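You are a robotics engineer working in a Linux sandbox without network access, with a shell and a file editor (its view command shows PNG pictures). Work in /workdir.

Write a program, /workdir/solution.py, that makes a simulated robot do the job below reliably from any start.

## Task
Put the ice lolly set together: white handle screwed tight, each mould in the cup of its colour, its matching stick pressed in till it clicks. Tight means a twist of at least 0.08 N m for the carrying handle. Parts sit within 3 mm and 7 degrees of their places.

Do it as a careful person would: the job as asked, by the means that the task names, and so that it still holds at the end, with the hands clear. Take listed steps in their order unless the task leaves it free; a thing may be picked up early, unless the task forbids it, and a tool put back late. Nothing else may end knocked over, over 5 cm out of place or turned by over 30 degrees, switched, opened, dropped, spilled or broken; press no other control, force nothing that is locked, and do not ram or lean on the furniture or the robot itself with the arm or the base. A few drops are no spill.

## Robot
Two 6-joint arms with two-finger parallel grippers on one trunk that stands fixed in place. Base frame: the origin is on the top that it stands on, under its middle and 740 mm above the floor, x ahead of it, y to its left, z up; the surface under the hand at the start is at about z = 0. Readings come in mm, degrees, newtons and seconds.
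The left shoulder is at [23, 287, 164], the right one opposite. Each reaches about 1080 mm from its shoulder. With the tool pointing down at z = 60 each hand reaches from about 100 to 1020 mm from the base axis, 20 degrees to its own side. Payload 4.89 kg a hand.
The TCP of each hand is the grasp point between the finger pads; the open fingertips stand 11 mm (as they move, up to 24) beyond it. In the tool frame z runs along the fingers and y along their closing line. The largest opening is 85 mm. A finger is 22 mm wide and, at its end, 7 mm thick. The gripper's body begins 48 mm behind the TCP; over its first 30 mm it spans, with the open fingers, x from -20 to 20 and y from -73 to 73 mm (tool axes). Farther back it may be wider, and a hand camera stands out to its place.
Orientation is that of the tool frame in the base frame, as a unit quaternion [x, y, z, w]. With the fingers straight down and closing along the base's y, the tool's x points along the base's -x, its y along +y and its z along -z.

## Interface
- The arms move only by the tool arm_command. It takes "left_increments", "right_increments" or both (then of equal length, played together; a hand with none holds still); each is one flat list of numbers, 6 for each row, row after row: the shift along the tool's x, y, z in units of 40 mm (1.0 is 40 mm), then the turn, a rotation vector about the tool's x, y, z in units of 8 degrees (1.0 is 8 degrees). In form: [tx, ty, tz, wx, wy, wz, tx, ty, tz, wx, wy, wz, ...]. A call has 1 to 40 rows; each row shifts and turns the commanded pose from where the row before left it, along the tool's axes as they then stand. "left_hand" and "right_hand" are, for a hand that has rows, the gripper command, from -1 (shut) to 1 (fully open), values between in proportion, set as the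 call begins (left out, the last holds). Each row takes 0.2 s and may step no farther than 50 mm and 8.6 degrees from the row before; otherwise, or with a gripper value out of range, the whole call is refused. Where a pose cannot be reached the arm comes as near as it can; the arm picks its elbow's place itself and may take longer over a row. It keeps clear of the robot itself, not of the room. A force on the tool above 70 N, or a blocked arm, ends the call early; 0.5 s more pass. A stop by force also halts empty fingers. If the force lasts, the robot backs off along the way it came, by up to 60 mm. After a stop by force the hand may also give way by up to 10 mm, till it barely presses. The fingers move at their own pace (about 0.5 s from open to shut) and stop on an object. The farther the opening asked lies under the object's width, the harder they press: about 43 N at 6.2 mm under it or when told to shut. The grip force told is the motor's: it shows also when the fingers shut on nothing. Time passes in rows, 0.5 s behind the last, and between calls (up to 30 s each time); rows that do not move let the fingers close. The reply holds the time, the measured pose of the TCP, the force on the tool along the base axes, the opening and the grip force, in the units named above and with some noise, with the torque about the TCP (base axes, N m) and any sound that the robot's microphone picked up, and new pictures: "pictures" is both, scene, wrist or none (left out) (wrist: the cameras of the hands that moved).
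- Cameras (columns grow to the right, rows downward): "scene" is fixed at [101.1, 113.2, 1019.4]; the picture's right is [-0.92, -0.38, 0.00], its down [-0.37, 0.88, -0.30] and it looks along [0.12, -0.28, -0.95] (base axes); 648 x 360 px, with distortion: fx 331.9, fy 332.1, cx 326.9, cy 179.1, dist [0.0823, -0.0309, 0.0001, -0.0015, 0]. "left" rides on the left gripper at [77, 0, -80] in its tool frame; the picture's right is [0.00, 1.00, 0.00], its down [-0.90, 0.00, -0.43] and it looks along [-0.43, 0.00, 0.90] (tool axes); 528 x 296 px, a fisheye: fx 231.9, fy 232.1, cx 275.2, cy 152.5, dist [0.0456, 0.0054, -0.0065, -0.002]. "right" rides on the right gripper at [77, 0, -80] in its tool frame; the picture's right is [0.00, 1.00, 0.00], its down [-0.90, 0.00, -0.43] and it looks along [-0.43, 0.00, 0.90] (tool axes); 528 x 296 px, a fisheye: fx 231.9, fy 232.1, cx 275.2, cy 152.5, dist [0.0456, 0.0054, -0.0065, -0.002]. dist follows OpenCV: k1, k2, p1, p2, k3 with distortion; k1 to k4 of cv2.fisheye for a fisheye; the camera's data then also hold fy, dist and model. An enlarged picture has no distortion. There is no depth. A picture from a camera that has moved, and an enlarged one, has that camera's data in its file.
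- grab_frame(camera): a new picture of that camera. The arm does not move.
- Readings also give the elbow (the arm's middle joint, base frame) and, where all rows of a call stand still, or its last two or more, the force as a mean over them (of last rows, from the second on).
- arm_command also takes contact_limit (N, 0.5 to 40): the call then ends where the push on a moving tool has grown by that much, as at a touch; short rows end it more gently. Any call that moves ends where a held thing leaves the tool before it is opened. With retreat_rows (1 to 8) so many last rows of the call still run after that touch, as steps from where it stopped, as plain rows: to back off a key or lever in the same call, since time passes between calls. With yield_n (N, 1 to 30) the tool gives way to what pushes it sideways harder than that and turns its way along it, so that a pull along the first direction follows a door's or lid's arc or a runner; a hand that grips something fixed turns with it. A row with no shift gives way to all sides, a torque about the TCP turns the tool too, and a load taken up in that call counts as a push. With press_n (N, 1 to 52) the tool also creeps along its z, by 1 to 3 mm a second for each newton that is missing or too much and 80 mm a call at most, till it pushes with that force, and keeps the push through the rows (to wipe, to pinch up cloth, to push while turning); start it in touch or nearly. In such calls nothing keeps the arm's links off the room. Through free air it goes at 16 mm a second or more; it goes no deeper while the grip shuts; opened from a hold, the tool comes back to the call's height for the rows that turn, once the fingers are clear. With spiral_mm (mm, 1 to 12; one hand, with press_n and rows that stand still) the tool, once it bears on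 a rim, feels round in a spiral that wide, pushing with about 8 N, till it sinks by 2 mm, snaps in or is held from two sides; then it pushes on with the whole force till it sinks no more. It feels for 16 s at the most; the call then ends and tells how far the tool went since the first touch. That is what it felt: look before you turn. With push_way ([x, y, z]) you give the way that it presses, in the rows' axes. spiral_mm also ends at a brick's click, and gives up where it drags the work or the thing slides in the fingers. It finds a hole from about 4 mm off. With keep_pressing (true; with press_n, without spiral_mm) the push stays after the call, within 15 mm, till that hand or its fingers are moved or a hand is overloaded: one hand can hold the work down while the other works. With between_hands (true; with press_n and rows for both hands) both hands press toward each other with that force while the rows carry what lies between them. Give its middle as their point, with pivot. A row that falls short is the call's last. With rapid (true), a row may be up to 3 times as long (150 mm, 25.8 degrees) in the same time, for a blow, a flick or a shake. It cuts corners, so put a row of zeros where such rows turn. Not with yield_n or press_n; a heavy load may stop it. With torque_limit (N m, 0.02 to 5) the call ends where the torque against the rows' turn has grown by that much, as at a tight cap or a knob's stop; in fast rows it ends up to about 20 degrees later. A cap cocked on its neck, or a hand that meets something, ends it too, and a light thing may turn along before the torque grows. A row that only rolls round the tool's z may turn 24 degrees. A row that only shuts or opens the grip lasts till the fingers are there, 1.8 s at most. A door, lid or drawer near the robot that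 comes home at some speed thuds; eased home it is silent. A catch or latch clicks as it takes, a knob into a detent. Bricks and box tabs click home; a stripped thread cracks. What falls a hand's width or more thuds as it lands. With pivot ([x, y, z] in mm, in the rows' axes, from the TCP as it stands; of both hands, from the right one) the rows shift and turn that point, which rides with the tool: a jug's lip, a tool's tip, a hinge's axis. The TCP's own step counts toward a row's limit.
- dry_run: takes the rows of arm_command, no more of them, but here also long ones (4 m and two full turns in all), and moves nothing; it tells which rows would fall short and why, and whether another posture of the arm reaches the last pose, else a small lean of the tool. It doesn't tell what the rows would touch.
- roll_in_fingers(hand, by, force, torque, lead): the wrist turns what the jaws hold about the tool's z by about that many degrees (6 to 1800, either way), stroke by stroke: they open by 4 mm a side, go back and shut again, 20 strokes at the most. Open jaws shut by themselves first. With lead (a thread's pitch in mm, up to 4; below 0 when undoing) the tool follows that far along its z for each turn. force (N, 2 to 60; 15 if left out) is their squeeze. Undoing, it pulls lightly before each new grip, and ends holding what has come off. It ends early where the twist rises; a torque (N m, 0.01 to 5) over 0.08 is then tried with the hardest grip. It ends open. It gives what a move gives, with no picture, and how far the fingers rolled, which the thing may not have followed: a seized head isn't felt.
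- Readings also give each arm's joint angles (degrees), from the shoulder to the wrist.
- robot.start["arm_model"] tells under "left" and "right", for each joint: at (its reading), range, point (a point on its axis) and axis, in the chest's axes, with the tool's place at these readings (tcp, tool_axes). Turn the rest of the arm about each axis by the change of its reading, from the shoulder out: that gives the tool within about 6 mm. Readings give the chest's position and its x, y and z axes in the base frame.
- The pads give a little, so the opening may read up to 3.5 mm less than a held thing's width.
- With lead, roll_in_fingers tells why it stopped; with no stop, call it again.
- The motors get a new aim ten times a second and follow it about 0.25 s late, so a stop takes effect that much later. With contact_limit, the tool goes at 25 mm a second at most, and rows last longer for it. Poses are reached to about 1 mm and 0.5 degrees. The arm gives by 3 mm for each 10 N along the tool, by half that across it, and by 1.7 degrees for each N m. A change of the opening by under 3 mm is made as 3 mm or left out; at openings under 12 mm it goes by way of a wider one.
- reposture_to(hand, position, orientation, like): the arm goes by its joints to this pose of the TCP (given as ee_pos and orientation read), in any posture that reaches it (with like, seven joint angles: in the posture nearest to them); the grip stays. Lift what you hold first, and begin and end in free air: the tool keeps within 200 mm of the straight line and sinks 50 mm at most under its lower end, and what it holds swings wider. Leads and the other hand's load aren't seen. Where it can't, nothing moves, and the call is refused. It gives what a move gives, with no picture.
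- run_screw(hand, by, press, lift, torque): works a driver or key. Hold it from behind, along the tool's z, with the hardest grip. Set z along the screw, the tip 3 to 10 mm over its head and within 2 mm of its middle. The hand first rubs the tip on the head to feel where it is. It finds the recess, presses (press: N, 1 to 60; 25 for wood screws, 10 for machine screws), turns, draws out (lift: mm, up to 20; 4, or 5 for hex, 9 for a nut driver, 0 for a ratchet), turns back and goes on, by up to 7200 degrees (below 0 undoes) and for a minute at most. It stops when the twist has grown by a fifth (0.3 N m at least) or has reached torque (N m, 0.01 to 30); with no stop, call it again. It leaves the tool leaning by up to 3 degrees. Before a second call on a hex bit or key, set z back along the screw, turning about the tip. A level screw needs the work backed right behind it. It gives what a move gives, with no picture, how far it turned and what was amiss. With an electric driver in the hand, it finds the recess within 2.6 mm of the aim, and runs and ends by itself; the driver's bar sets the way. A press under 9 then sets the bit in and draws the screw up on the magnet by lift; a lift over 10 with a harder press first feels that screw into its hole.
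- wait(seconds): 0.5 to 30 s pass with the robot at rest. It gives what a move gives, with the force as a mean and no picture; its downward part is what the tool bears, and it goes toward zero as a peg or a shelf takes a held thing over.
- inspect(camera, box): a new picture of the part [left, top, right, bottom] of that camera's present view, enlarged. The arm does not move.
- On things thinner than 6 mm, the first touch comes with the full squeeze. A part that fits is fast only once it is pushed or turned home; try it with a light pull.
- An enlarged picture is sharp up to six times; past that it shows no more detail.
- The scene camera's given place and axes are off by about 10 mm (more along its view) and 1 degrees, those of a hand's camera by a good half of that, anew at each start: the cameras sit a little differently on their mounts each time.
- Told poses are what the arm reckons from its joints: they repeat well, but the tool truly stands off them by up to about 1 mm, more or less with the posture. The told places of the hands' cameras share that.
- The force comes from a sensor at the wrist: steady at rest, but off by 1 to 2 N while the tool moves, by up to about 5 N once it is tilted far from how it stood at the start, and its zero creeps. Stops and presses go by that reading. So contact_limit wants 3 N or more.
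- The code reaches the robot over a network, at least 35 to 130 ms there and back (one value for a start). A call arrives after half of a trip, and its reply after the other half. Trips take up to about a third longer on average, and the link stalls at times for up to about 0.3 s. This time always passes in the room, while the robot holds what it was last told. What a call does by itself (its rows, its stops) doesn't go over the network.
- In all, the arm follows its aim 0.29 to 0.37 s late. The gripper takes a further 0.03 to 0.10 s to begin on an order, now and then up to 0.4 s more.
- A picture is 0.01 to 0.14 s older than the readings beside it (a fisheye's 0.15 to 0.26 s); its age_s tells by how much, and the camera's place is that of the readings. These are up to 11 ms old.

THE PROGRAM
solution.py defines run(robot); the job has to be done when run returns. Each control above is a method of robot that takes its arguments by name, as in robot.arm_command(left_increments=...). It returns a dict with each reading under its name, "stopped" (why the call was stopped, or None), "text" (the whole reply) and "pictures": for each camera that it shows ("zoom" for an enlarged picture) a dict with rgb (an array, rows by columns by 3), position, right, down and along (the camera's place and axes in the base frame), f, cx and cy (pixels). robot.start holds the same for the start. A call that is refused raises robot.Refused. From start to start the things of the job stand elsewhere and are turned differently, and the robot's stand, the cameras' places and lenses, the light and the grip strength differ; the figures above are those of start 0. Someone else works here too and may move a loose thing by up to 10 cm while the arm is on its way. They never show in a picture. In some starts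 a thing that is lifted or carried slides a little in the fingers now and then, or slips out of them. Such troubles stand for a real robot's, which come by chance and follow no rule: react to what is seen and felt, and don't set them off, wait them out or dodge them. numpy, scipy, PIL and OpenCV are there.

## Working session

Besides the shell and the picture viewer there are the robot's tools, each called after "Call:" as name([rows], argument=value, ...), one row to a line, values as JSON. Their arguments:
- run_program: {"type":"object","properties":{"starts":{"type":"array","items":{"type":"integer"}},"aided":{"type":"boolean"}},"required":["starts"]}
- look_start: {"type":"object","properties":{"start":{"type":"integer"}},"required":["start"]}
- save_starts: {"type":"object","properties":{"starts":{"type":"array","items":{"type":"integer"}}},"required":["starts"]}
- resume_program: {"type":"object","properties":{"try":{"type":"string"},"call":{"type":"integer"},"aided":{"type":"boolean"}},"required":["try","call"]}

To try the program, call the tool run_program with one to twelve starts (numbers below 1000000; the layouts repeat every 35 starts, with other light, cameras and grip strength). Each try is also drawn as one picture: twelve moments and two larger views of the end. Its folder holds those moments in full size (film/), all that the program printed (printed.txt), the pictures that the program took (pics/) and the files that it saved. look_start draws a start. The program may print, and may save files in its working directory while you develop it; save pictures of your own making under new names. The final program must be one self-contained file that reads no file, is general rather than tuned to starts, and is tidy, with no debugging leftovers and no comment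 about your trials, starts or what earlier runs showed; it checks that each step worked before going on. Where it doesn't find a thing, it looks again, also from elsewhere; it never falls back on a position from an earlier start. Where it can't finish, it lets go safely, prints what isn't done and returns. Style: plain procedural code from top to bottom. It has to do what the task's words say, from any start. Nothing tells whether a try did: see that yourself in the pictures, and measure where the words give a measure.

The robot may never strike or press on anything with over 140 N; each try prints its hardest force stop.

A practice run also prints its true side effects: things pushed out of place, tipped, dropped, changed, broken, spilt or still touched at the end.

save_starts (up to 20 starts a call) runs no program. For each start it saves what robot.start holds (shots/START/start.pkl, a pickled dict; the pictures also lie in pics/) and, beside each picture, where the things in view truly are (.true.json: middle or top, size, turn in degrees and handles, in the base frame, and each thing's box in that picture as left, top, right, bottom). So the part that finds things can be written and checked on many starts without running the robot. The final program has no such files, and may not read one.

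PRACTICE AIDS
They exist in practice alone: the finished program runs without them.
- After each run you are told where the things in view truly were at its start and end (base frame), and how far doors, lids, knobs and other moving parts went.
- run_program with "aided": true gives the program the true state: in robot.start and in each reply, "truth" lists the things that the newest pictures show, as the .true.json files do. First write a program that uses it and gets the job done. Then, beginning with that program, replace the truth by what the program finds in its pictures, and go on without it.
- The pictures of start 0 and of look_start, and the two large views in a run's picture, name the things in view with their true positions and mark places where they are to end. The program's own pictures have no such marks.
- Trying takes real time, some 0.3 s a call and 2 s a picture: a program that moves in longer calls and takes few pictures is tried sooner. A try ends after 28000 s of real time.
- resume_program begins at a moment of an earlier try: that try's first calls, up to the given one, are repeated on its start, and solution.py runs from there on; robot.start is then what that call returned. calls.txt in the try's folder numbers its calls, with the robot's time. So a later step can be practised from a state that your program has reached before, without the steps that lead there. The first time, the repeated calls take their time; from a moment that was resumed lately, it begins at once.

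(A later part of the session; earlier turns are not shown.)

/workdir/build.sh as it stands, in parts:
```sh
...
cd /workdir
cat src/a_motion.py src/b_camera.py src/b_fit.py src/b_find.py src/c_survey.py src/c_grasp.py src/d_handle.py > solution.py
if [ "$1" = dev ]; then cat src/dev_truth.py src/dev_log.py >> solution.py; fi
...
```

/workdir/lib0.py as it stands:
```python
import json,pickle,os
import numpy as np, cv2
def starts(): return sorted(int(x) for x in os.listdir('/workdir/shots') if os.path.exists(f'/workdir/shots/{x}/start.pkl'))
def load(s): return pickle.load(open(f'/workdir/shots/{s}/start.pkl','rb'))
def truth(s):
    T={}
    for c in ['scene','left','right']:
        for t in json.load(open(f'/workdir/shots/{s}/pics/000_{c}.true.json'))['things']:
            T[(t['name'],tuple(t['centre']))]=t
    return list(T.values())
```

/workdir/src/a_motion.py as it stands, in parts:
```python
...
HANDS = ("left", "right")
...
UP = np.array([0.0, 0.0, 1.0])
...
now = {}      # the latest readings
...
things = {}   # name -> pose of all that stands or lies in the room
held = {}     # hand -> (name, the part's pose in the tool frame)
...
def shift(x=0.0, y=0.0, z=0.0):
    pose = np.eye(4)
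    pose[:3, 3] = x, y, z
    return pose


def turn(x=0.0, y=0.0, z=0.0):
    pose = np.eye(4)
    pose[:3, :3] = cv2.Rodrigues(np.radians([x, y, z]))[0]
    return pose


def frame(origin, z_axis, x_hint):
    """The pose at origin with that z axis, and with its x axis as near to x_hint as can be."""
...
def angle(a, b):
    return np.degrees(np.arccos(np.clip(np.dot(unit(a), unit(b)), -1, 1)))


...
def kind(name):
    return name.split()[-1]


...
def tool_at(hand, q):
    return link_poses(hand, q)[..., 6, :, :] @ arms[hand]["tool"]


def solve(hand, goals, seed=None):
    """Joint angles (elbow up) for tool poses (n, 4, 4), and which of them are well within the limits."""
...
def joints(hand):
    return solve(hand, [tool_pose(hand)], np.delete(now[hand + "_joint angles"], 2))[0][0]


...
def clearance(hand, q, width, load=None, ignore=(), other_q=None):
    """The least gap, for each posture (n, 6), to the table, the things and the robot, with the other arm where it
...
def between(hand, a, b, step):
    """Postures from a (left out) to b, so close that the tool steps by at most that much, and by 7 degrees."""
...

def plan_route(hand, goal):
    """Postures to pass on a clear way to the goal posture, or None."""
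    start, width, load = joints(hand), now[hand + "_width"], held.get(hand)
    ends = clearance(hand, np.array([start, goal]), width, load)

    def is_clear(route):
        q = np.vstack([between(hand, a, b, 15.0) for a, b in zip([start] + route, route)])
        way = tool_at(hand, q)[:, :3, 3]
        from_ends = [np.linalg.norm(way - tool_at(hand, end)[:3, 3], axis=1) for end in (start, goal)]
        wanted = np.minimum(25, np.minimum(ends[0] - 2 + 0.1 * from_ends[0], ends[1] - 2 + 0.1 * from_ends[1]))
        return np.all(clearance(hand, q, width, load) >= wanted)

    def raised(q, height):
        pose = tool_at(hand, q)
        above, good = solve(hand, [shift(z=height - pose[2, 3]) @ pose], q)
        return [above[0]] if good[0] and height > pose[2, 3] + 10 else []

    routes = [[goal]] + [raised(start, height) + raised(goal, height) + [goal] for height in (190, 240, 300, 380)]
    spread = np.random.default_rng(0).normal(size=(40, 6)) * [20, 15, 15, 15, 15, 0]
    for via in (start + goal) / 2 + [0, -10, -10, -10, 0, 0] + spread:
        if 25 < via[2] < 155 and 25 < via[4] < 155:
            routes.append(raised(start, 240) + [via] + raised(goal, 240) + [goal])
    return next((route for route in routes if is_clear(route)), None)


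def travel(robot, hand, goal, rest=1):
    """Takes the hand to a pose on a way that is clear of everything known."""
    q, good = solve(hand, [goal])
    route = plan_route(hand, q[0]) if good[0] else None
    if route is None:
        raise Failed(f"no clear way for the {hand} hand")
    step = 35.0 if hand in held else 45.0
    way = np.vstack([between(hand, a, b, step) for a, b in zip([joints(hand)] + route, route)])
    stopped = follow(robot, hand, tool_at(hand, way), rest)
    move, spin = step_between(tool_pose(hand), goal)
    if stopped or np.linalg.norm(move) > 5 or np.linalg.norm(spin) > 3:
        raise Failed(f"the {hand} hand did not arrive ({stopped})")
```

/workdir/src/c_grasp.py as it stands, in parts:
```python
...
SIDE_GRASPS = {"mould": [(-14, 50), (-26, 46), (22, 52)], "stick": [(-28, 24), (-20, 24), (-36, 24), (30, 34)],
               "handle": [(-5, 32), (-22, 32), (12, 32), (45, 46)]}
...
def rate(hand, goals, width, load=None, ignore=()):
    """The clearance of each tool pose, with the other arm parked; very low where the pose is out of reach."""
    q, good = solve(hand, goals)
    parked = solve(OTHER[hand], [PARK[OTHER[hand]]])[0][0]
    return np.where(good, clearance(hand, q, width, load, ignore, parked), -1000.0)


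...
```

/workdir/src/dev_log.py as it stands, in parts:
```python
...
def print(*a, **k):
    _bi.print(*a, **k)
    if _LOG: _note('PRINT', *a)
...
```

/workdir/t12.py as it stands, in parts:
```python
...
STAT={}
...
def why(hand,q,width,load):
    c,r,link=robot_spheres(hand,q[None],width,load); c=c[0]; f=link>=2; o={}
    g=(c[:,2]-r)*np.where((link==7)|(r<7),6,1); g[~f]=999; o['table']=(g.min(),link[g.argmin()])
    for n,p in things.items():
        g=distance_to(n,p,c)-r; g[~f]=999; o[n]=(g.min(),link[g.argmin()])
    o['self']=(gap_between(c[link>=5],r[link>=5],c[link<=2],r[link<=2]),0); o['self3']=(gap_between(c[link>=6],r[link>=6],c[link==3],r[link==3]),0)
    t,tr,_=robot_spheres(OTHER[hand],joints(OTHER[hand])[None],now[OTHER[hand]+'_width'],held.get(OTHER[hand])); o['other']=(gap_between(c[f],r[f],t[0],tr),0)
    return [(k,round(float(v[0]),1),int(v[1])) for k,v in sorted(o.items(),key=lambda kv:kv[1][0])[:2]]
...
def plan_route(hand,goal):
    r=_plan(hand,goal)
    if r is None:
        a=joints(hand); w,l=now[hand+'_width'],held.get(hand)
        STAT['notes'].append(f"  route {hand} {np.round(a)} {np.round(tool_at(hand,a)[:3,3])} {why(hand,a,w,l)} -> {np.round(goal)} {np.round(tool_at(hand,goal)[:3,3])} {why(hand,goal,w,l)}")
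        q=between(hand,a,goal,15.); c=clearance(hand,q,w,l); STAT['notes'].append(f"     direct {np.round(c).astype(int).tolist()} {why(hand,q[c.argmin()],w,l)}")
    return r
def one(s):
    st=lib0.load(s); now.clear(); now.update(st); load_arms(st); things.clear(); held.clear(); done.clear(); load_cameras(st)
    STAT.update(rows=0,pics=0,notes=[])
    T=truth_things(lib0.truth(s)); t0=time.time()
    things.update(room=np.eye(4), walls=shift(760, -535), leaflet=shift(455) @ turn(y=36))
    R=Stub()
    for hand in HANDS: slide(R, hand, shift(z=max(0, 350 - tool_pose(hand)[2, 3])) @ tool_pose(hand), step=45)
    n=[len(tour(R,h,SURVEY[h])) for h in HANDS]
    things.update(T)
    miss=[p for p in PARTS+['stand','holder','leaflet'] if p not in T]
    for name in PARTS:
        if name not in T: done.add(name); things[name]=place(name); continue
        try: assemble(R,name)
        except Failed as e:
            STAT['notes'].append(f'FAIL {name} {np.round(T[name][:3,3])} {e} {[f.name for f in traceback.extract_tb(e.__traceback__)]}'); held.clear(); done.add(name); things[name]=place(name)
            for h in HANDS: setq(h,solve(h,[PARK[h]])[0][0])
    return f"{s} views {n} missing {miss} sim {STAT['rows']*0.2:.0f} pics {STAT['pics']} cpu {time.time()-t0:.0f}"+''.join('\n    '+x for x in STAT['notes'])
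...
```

```bash
cd /workdir && python3 - <<'EOF'
import lib0
for s in (0,1,2):
    print(s)
    for t in lib0.truth(s): print('   ',t['name'],t['centre'],t['tilt'],t['yaw'],t['size'])
EOF
cat mont.py; ls shots/1/pics; ls v
```

```text
0
    lolly stand [277.0, -111.0, 19.0] 0 -87.0 [176.0, 176.0, 38.0]
    yellow lolly mould [343.0, 61.0, 41.0] 0 -66.0 [37.0, 37.0, 82.0]
    green lolly mould [125.0, -188.0, 41.0] 0 -98.0 [37.0, 37.0, 82.0]
    orange lolly mould [303.0, 170.0, 41.0] 0 74.0 [37.0, 37.0, 82.0]
    pink lolly mould [148.0, 122.0, 41.0] 0 82.0 [37.0, 37.0, 82.0]
    blue lolly mould [140.0, -70.0, 41.0] 0 -138.0 [37.0, 37.0, 82.0]
    purple lolly mould [484.0, 144.0, 41.0] 0 -77.0 [37.0, 37.0, 82.0]
    carrying handle [440.0, 30.0, 16.0] 91 50.0 [34.0, 34.0, 120.0]
    yellow lolly stick [474.0, -272.0, 24.0] 109 23.0 [44.0, 44.0, 94.0]
    green lolly stick [147.0, -256.0, 24.0] 109 178.0 [44.0, 44.0, 94.0]
    orange lolly stick [399.0, -465.0, 24.0] 109 100.0 [44.0, 44.0, 94.0]
    pink lolly stick [246.0, -461.0, 24.0] 109 168.0 [44.0, 44.0, 94.0]
    blue lolly stick [466.0, -128.0, 24.0] 109 -102.0 [44.0, 44.0, 94.0]
    purple lolly stick [486.0, -368.0, 24.0] 109 2.0 [44.0, 44.0, 94.0]
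    leaflet [613.0, -135.0, 133.0] 0 -90.0 [420.0, 193.0, 265.0]
    stick holder [314.0, -350.0, 31.0] 0 -90.0 [132.0, 208.0, 62.0]
1
    lolly stand [308.0, -11.0, 19.0] 0 -89.0 [176.0, 176.0, 38.0]
    yellow lolly mould [224.0, 141.0, 41.0] 0 49.0 [37.0, 37.0, 82.0]
    green lolly mould [482.0, 306.0, 41.0] 0 98.0 [37.0, 37.0, 82.0]
    orange lolly mould [326.0, 298.0, 41.0] 0 159.0 [37.0, 37.0, 82.0]
    pink lolly mould [317.0, 129.0, 41.0] 0 123.0 [37.0, 37.0, 82.0]
    blue lolly mould [351.0, 224.0, 41.0] 0 -103.0 [37.0, 37.0, 82.0]
    purple lolly mould [131.0, 200.0, 41.0] 0 -159.0 [37.0, 37.0, 82.0]
    carrying handle [455.0, 180.0, 16.0] 91 -121.0 [34.0, 34.0, 120.0]
    yellow lolly stick [456.0, -9.0, 24.0] 109 -101.0 [44.0, 44.0, 94.0]
    green lolly stick [146.0, -245.0, 24.0] 109 140.0 [44.0, 44.0, 94.0]
    orange lolly stick [450.0, -207.0, 23.0] 107 -132.0 [44.0, 44.0, 94.0]
    pink lolly stick [137.0, -157.0, 24.0] 109 -170.0 [44.0, 44.0, 94.0]
    blue lolly stick [139.0, -11.0, 23.0] 107 -120.0 [44.0, 44.0, 94.0]
    purple lolly stick [238.0, -164.0, 57.0] 0 -90.0 [44.0, 44.0, 94.0]
    leaflet [617.0, 23.0, 133.0] 0 -91.0 [420.0, 193.0, 265.0]
    leaflet [609.0, 675.0, 133.0] 0 -90.0 [420.0, 193.0, 265.0]
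2
    lolly stand [240.0, 0.0, 19.0] 0 -97.0 [176.0, 176.0, 38.0]
    yellow lolly mould [168.0, 181.0, 41.0] 0 -137.0 [37.0, 37.0, 82.0]
    green lolly mould [367.0, 307.0, 41.0] 0 135.0 [37.0, 37.0, 82.0]
    orange lolly mould [95.0, 74.0, 41.0] 0 -55.0 [37.0, 37.0, 82.0]
    pink lolly mould [251.0, 240.0, 41.0] 0 -88.0 [37.0, 37.0, 82.0]
    blue lolly mould [182.0, 301.0, 41.0] 0 122.0 [37.0, 37.0, 82.0]
    purple lolly mould [386.0, 189.0, 41.0] 0 67.0 [37.0, 37.0, 82.0]
    carrying handle [303.0, 176.0, 16.0] 91 34.0 [34.0, 34.0, 120.0]
    yellow lolly stick [332.0, -164.0, 57.0] 0 -90.0 [44.0, 44.0, 94.0]
    green lolly stick [231.0, -328.0, 24.0] 109 -77.0 [44.0, 44.0, 94.0]
    orange lolly stick [328.0, -318.0, 24.0] 109 99.0 [44.0, 44.0, 94.0]
    pink lolly stick [420.0, -176.0, 21.0] 88 108.0 [44.0, 44.0, 94.0]
    blue lolly stick [84.0, -207.0, 23.0] 107 80.0 [44.0, 44.0, 94.0]
    purple lolly stick [418.0, -29.0, 23.0] 107 105.0 [44.0, 44.0, 94.0]
    leaflet [559.0, 15.0, 133.0] 0 -90.0 [420.0, 193.0, 265.0]
    stick holder [260.0, -200.0, 31.0] 0 -90.0 [132.0, 208.0, 62.0]
import sys,cv2,numpy as np,os
# usage: mont.py dir cols w h names...
d=sys.argv[1]; cols=int(sys.argv[2]); w=int(sys.argv[3]); h=int(sys.argv[4]); names=sys.argv[5:]
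def fit(n):
    f=os.path.join(d,n if n.endswith(('.png','.jpg')) else n+'.png')
    im=cv2.imread(f); s=min(w/im.shape[1],h/im.shape[0]); im=cv2.resize(im,None,fx=s,fy=s,interpolation=cv2.INTER_CUBIC if s>1 else cv2.INTER_AREA)
    o=np.zeros((h,w,3),np.uint8); o[:im.shape[0],:im.shape[1]]=im[:h,:w]; cv2.putText(o,os.path.basename(n)[:28],(3,12),0,0.42,(0,0,255),1); return o
ims=[fit(n) for n in names]
while len(ims)%cols: ims.append(np.zeros((h,w,3),np.uint8))
cv2.imwrite('/workdir/v/a.png',np.vstack([np.hstack(ims[i:i+cols]) for i in range(0,len(ims),cols)]))
000_left.json
000_left.png
000_left.true.json
000_right.json
000_right.png
000_right.true.json
000_scene.json
000_scene.png
000_scene.true.json
a.png
all0.png
all1.png
all2.png
b.png
layouts.png
```

View /workdir/start0/pics/000_scene.png

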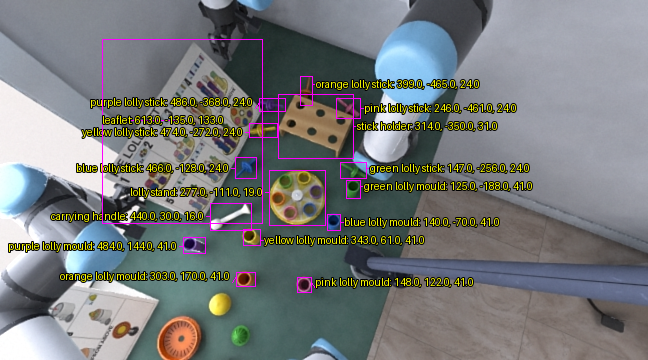

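```bash
cd /workdir && ls runs/008_start35 runs/008_start35/film; ls runs/011_start106/pics | head -30
```

```text
runs/008_start35:
blu_0hover.pkl
blu_0hover.png
blu_1at.pkl
blu_1at.png
blu_2lift.pkl
blu_2lift.png
blu_3giver.pkl
blu_3giver.png
blu_4taker.pkl
blu_4taker.png
blu_5scene.pkl
blu_5scene.png
blu_6giver.pkl
blu_6giver.png
blu_7taker.pkl
blu_7taker.png
calls.txt
film
film.png
h0.pkl
h0.png
h1.pkl
h1.png
log.txt
m0.pkl
m0.png
m1.pkl
m1.png
m2.pkl
m2.png
m3.pkl
m3.png
pics
printed.txt
s0.pkl
s0.png
s1.pkl
s1.png
solution.py
whi_0hover.pkl
whi_0hover.png
whi_1at.pkl
whi_1at.png
whi_2lift.pkl
whi_2lift.png
whi_3giver.pkl
whi_3giver.png
whi_4taker.pkl
whi_4taker.png
whi_5scene.pkl
whi_5scene.png
whi_6giver.pkl
whi_6giver.png
whi_7taker.pkl
whi_7taker.png

runs/008_start35/film:
00_0s.png
01_12s.png
02_23s.png
03_35s.png
04_48s.png
05_59s.png
06_71s.png
07_85s.png
08_98s.png
09_109s.png
10_121s.png
11_130s.png
000_left.json
000_left.png
000_right.json
000_right.png
000_scene.json
000_scene.png
006_left.json
006_left.png
008_left.json
008_left.png
011_left.json
011_left.png
013_left.json
013_left.png
017_right.json
017_right.png
020_right.json
020_right.png
023_right.json
023_right.png
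026_right.json
026_right.png
030_zoom.json
030_zoom.png
034_zoom.json
034_zoom.png
036_zoom.json
036_zoom.png
039_zoom.json
039_zoom.png
```

```bash
cd /workdir && python3 - <<'EOF'
s=open('src/a_motion.py').read()
old=s[s.index("def plan_route(hand, goal):"):s.index("def travel(")]
new='''def plan_route(hand, goal):
    """Postures to pass on a short and clear way to the goal posture, or None."""
    start, width, load = joints(hand), now[hand + "_width"], held.get(hand)
    ends = clearance(hand, np.array([start, goal]), width, load)

    def raised(q, height):
        pose = tool_at(hand, q)
        above, good = solve(hand, [shift(z=height - pose[2, 3]) @ pose], q)
        return [above[0]] if good[0] and height > pose[2, 3] + 10 else []

    routes = [[goal]] + [raised(start, height) + raised(goal, height) + [goal] for height in (190, 240, 300, 380)]
    spread = np.random.default_rng(0).normal(size=(40, 6)) * [20, 15, 15, 15, 15, 0]
    up, down = raised(start, 240), raised(goal, 240)
    routes += [up + [via] + down + [goal] for via in (start + goal) / 2 + [0, -10, -10, -10, 0, 0] + spread
               if 25 < via[2] < 155 and 25 < via[4] < 155]
    best, best_score = None, -np.inf
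    for route in routes:
        q = np.vstack([between(hand, a, b, 15.0) for a, b in zip([start] + route, route)])
        way = tool_at(hand, q)[:, :3, 3]
        near_ends = np.min([gap - 2 + 0.1 * np.linalg.norm(way - tool_at(hand, end)[:3, 3], axis=1)
                            for gap, end in zip(ends, (start, goal))], axis=0)
        gaps = clearance(hand, q, width, load)
        tightest = gaps[gaps < near_ends].min(initial=25)
        if tightest > 7 and tightest - len(q) / 6 > best_score:
            best, best_score = route, tightest - len(q) / 6
        if tightest == 25:
            break
    return best


'''
s=s.replace(old,new)
open('src/a_motion.py','w').write(s)
s=open('t12.py').read()
s=s.replace("def one(s):","""_choose=choose_grasp
def choose_grasp(name):
    try: r=_choose(name)
    except Failed:
        pose=things[name]; axis=pose[:3,2]
        for hand in HANDS:
          for lean in (0,28):
           for heading in ((0,) if lean==0 else (0,90,180,270)):
            ap=(turn(z=heading+np.degrees(np.arctan2(axis[1],axis[0])))@turn(y=lean))[:3,:3]@-UP
            for flip in (0,180):
                spot,op=SIDE_GRASPS[kind(name)][0]
                G=frame(pose[:3,3]+spot*axis,ap,axis+1e-3*pose[:3,0])@shift(z=-15)@turn(z=flip)
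                q,g=solve(hand,[G])
                if np.abs(tool_at(hand,q[0])-G).max()<1: STAT['notes'].append(f"     {hand} lean {lean} {heading} flip {flip} {g[0]} {np.round(q[0])} {why(hand,q[0],op,None)}")
        raise
    G=things[name]@r[1]
    if VERB: STAT['notes'].append(f"   {name} {np.round(things[name][:3,3])} {r[0]} lean {angle(G[:3,2],-UP):.0f} spot {(r[1]@shift(z=15))[2,3]:.0f} gap {rate(r[0],[G],r[2],ignore=[name])[0]:.0f}")
    return r
VERB=os.environ.get('VERB')
def one(s):""")
open('t12.py','w').write(s)
EOF
OMP_NUM_THREADS=1 OPENBLAS_NUM_THREADS=1 timeout 550 python3 t12.py 0 1 2 3
```

```text
0 views [4, 4] missing [] sim 524 pics 72 cpu 24
      route right [ 42. -10. 138. 100.  91.  -3.] [ 130. -183.   80.] [('walls', 9.9, 2), ('green stick', 34.6, 7)] -> [ 40.  15. 103. 118.  90. -20.] [400.  40. 151.] [('self3', 43.3, 0), ('purple mould', 95.5, 7)]
         direct [15, 20, 25, 22, 23, 15, 5, -9, -18, -16, -12, 0, 9, 16, 26, 38, 43, 43, 43, 43, 43, 43, 43, 43] [('white handle', -18.1, 6), ('stand', 30.2, 7)]
    FAIL green mould [ 125. -188.   41.] no clear way for the right hand ['one', 'assemble', 'hand_over', 'put_down', 'travel']
         left lean 0 0 flip 0 False [68. 75. 13. 88. 90. 56.] [('other', -7.7, 0), ('room', -3.9, 2)]
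         left lean 0 0 flip 180 False [  68.   75.   13.   88.   90. -124.] [('other', -7.8, 0), ('room', -3.9, 2)]
         left lean 28 0 flip 0 True [ 75.  64.  42. 120. 115.  60.] [('room', -62.1, 2), ('other', -23.2, 0)]
         left lean 28 0 flip 180 True [  75.   64.   42.  120.  115. -120.] [('room', -62.0, 2), ('other', -23.2, 0)]
         left lean 28 270 flip 0 True [ 63.  56.  61. 140.  73.  46.] [('holder', -11.1, 6), ('pink stick', 7.6, 6)]
         left lean 28 270 flip 180 True [  63.   56.   61.  140.   73. -134.] [('holder', -11.1, 6), ('pink stick', 7.6, 6)]
         right lean 0 0 flip 0 False [-51. -38. 160. 122.  90. -39.] [('walls', 0.0, 6), ('holder', 9.2, 6)]
         right lean 0 0 flip 180 False [-51. -38. 160. 122.  90. 141.] [('walls', 0.0, 6), ('holder', 9.2, 6)]
         right lean 28 90 flip 0 True [-74. -26. 155. 103.  77. -74.] [('walls', -102.7, 5), ('pink stick', 7.6, 6)]
         right lean 28 90 flip 180 True [-74. -26. 155. 103.  77. 106.] [('walls', -102.7, 5), ('pink stick', 7.6, 6)]
         right lean 28 180 flip 0 True [-36.  -7. 143. 110. 101. -21.] [('walls', -65.6, 3), ('pink stick', 9.7, 6)]
         right lean 28 180 flip 180 True [-36.  -7. 143. 110. 101. 159.] [('walls', -65.6, 3), ('pink stick', 9.7, 6)]
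         right lean 28 270 flip 0 False [-16. -17. 161. 145. 118.   5.] [('holder', -11.1, 6), ('pink stick', 7.6, 6)]
         right lean 28 270 flip 180 False [ -16.  -18.  161.  145.  118. -175.] [('holder', -11.1, 6), ('pink stick', 7.6, 6)]
    FAIL pink stick [ 246. -461.   24.] no way to take hold of the pink stick ['one', 'assemble', 'pick_up', 'choose_grasp', 'choose_grasp']
1 views [4, 4] missing ['holder'] sim 574 pics 76 cpu 23
    FAIL green mould [482. 306.  41.] the green mould has to be taken anew ['one', 'assemble', 'hand_over']
2 views [4, 4] missing [] sim 497 pics 66 cpu 26
    FAIL blue mould [182. 301.  41.] the blue mould has to be taken anew ['one', 'assemble', 'hand_over']
      route left [ 67.  37.  70. 107.  90. -10.] [ 225. -302.  148.] [('other', 29.8, 0), ('room', 39.1, 2)] -> [ -20.  -21.  149.  106.   44. -119.] [340. 196. 126.] [('self3', 43.2, 0), ('room', 74.6, 4)]
         direct [22, 13, 7, 7, 11, 20, 26, 23, 24, 31, 41, 43, 43, 43, 43, 43, 43, 43, 43, 43, 43, 43, 43, 43, 43, 43, 43, 43, 43, 43, 43, 43, 43, 43, 43, 42, 43, 43] [('other', 6.9, 0), ('self3', 43.3, 0)]
    FAIL green stick [ 231. -328.   24.] no clear way for the left hand ['one', 'assemble', 'hand_over', 'travel']
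    FAIL blue stick [  84. -207.   23.] the blue stick has to be taken anew ['one', 'assemble', 'hand_over']
3 views [4, 4] missing [] sim 615 pics 81 cpu 21
```

```bash
cd /workdir && python3 - <<'EOF'
import lib0,numpy as np,cv2
st=lib0.load(0)
print(st['arm_model']['right']['range'], st['arm_model']['left']['range'])
ims=[]
for s in (0,1,2,3):
    st=lib0.load(s); p=st['pictures']['scene']
    R=np.column_stack([p['right'],p['down'],p['along']]); K=np.array([[p['f'],0,p['cx']],[0,p.get('fy',p['f']),p['cy']],[0,0,1]])
    im=cv2.resize(p['rgb'],None,fx=1.5,fy=1.5)
    def draw(P,c):
        L=(np.array(P,float)-p['position'])@R
        L=L[L[:,2]>50]
        px=cv2.projectPoints(L,np.zeros(3),np.zeros(3),K,np.array(p['dist']))[0][:,0]*1.5
        for q in px:
            if np.abs(q).max()<2000: cv2.circle(im,(int(q[0]),int(q[1])),1,c,-1)
    for y,c in ((-540,(255,0,0)),(-590,(0,255,0)),(-640,(0,0,255))):
        draw([(x,y,-740) for x in range(-1200,0,30)],c); draw([(x,y,0) for x in range(0,800,20)],c)
    ims.append(im)
cv2.imwrite('v/a.png',np.vstack([np.hstack(ims[:2]),np.hstack(ims[2:])])[:,:,::-1])
EOF
```

```text
[[-170.0, 170.0], [-95.0, 112.0], [0.0, 0.0], [2.0, 164.0], [-66.0, 273.0], [-170.0, 170.0], [-175.0, 175.0]] [[-170.0, 170.0], [-95.0, 112.0], [0.0, 0.0], [2.0, 164.0], [-66.0, 273.0], [-170.0, 170.0], [-175.0, 175.0]]
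```

View /workdir/v/a.png

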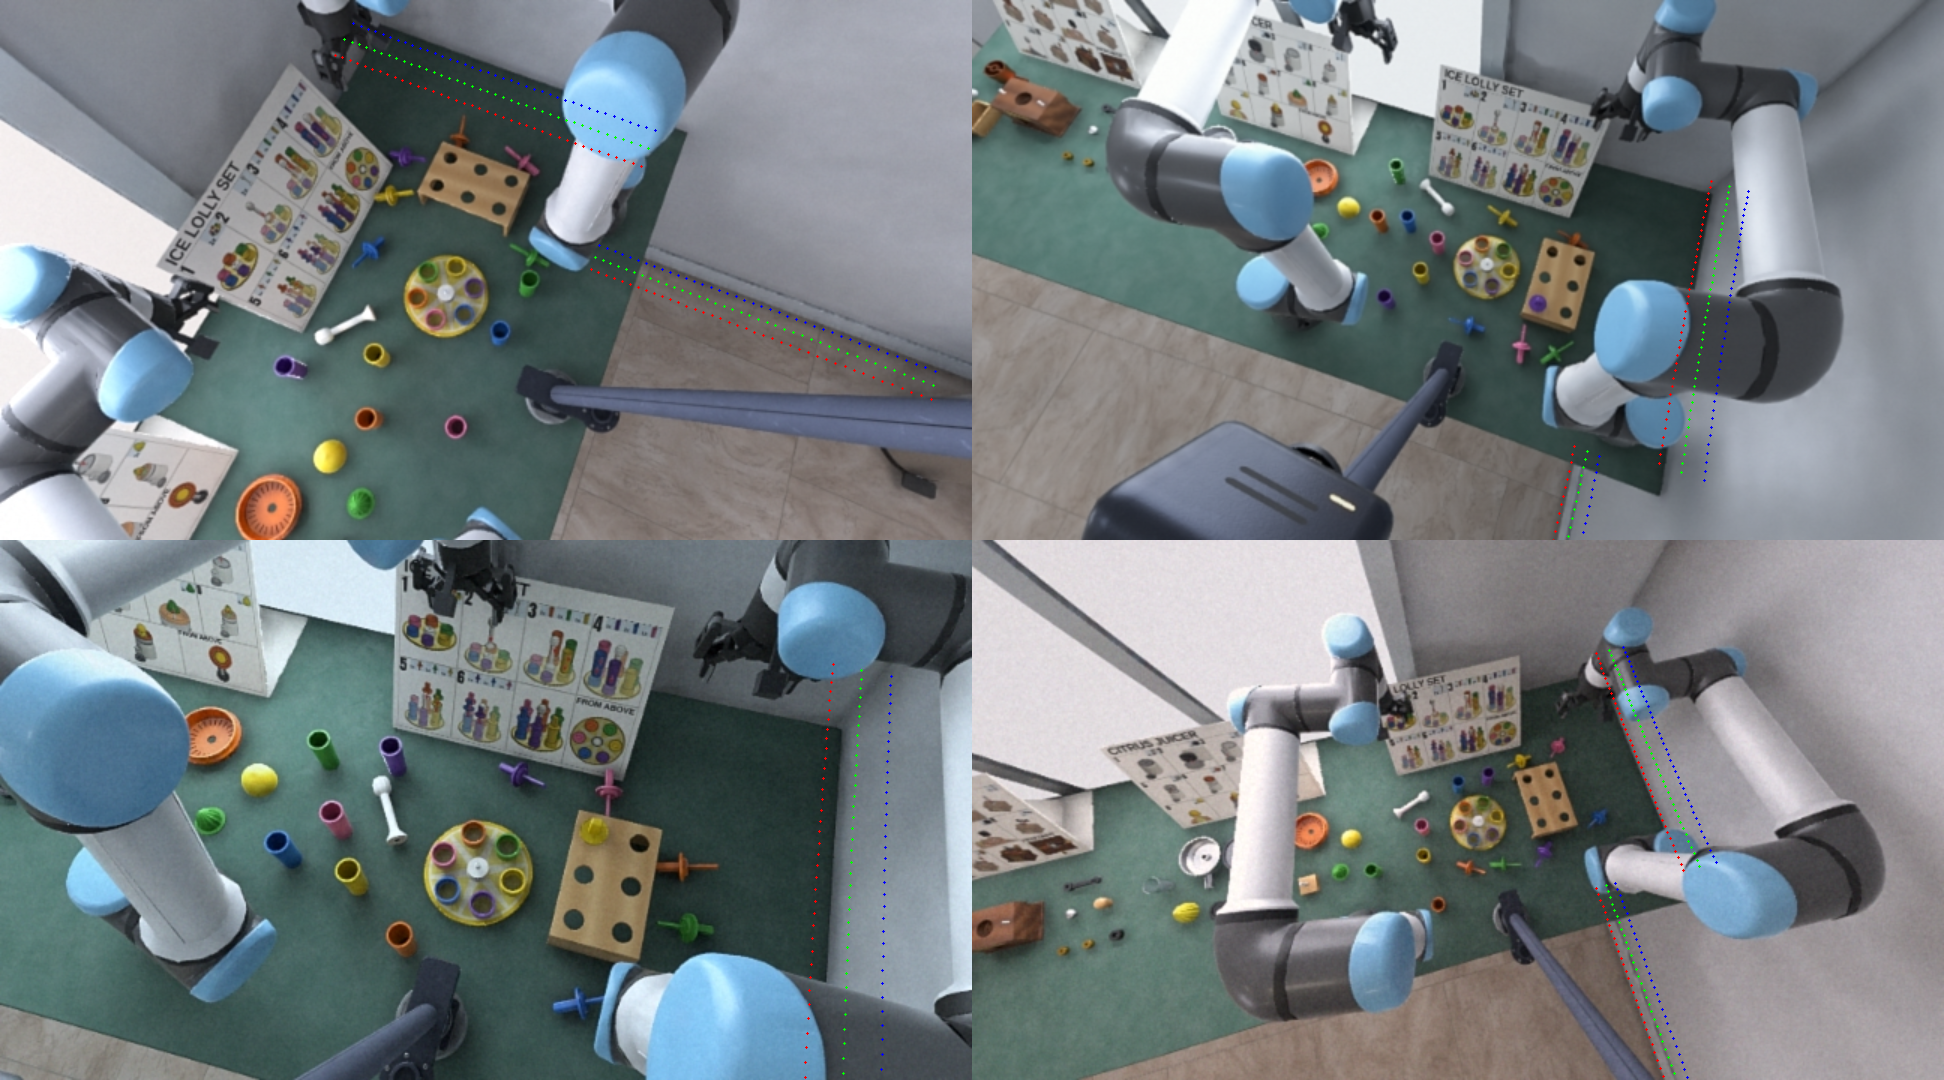

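```bash
cd /workdir && cat > t13.py <<'EOF'
import lib0,numpy as np,cv2,json
out={}
for s in lib0.starts():
    st=lib0.load(s); p=st['pictures']['scene']
    R=np.column_stack([p['right'],p['down'],p['along']]); K=np.array([[p['f'],0,p['cx']],[0,p.get('fy',p['f']),p['cy']],[0,0,1]])
    rgb=cv2.blur(p['rgb'],(3,3)).astype(float); g=(rgb[...,1]-rgb[...,0])/(rgb[...,1]+5)
    ys=np.arange(-440,-800,-5); xs=np.arange(-60,720,10)
    P=np.array([(x,y,0) for y in ys for x in xs],float); L=(P-p['position'])@R
    px=cv2.projectPoints(L,np.zeros(3),np.zeros(3),K,np.array(p['dist']))[0][:,0].astype(np.float32).reshape(len(ys),len(xs),2)
    v=cv2.remap(g.astype(np.float32),px,None,cv2.INTER_LINEAR,borderValue=np.nan)
    d=np.nansum(np.clip(v[:-4]-v[4:],-0.2,0.2),axis=1)
    e=ys[d.argmax()+2]; out[s]=int(e)
    T=[t for t in lib0.truth(s) if 'lolly' in t['name'] or 'holder' in t['name']]
    print(s,e,round(d.max(),1),min(t['centre'][1] for t in T))
json.dump(out,open('edges.json','w'))
EOF
python3 t13.py
```

```text
0 -665 8.8 -465.0
1 -550 10.4 -245.0
2 -560 9.8 -328.0
3 -530 6.5 -344.0
5 -610 8.7 -370.0
6 -535 8.0 -324.0
7 -605 7.6 -376.0
8 -530 5.5 -344.0
9 -605 10.0 -406.0
10 -540 5.9 -370.0
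11 -575 9.9 -362.0
12 -545 4.9 -342.0
13 -600 4.6 -315.0
14 -600 12.6 -381.0
15 -525 9.2 -343.0
16 -570 10.6 -360.0
17 -560 6.9 -297.0
18 -630 6.3 -398.0
19 -540 7.2 -350.0
20 -535 8.0 -337.0
21 -555 9.3 -334.0
22 -600 6.5 -394.0
23 -585 11.4 -371.0
24 -570 9.3 -364.0
25 -560 10.3 -297.0
26 -655 2.4 -389.0
27 -495 4.6 -348.0
28 -565 7.2 -357.0
29 -540 11.7 -313.0
30 -555 9.9 -342.0
31 -530 1.0 -367.0
32 -540 7.8 -333.0
33 -570 4.2 -418.0
34 -625 5.1 -368.0
39 -535 6.2 -317.0
```

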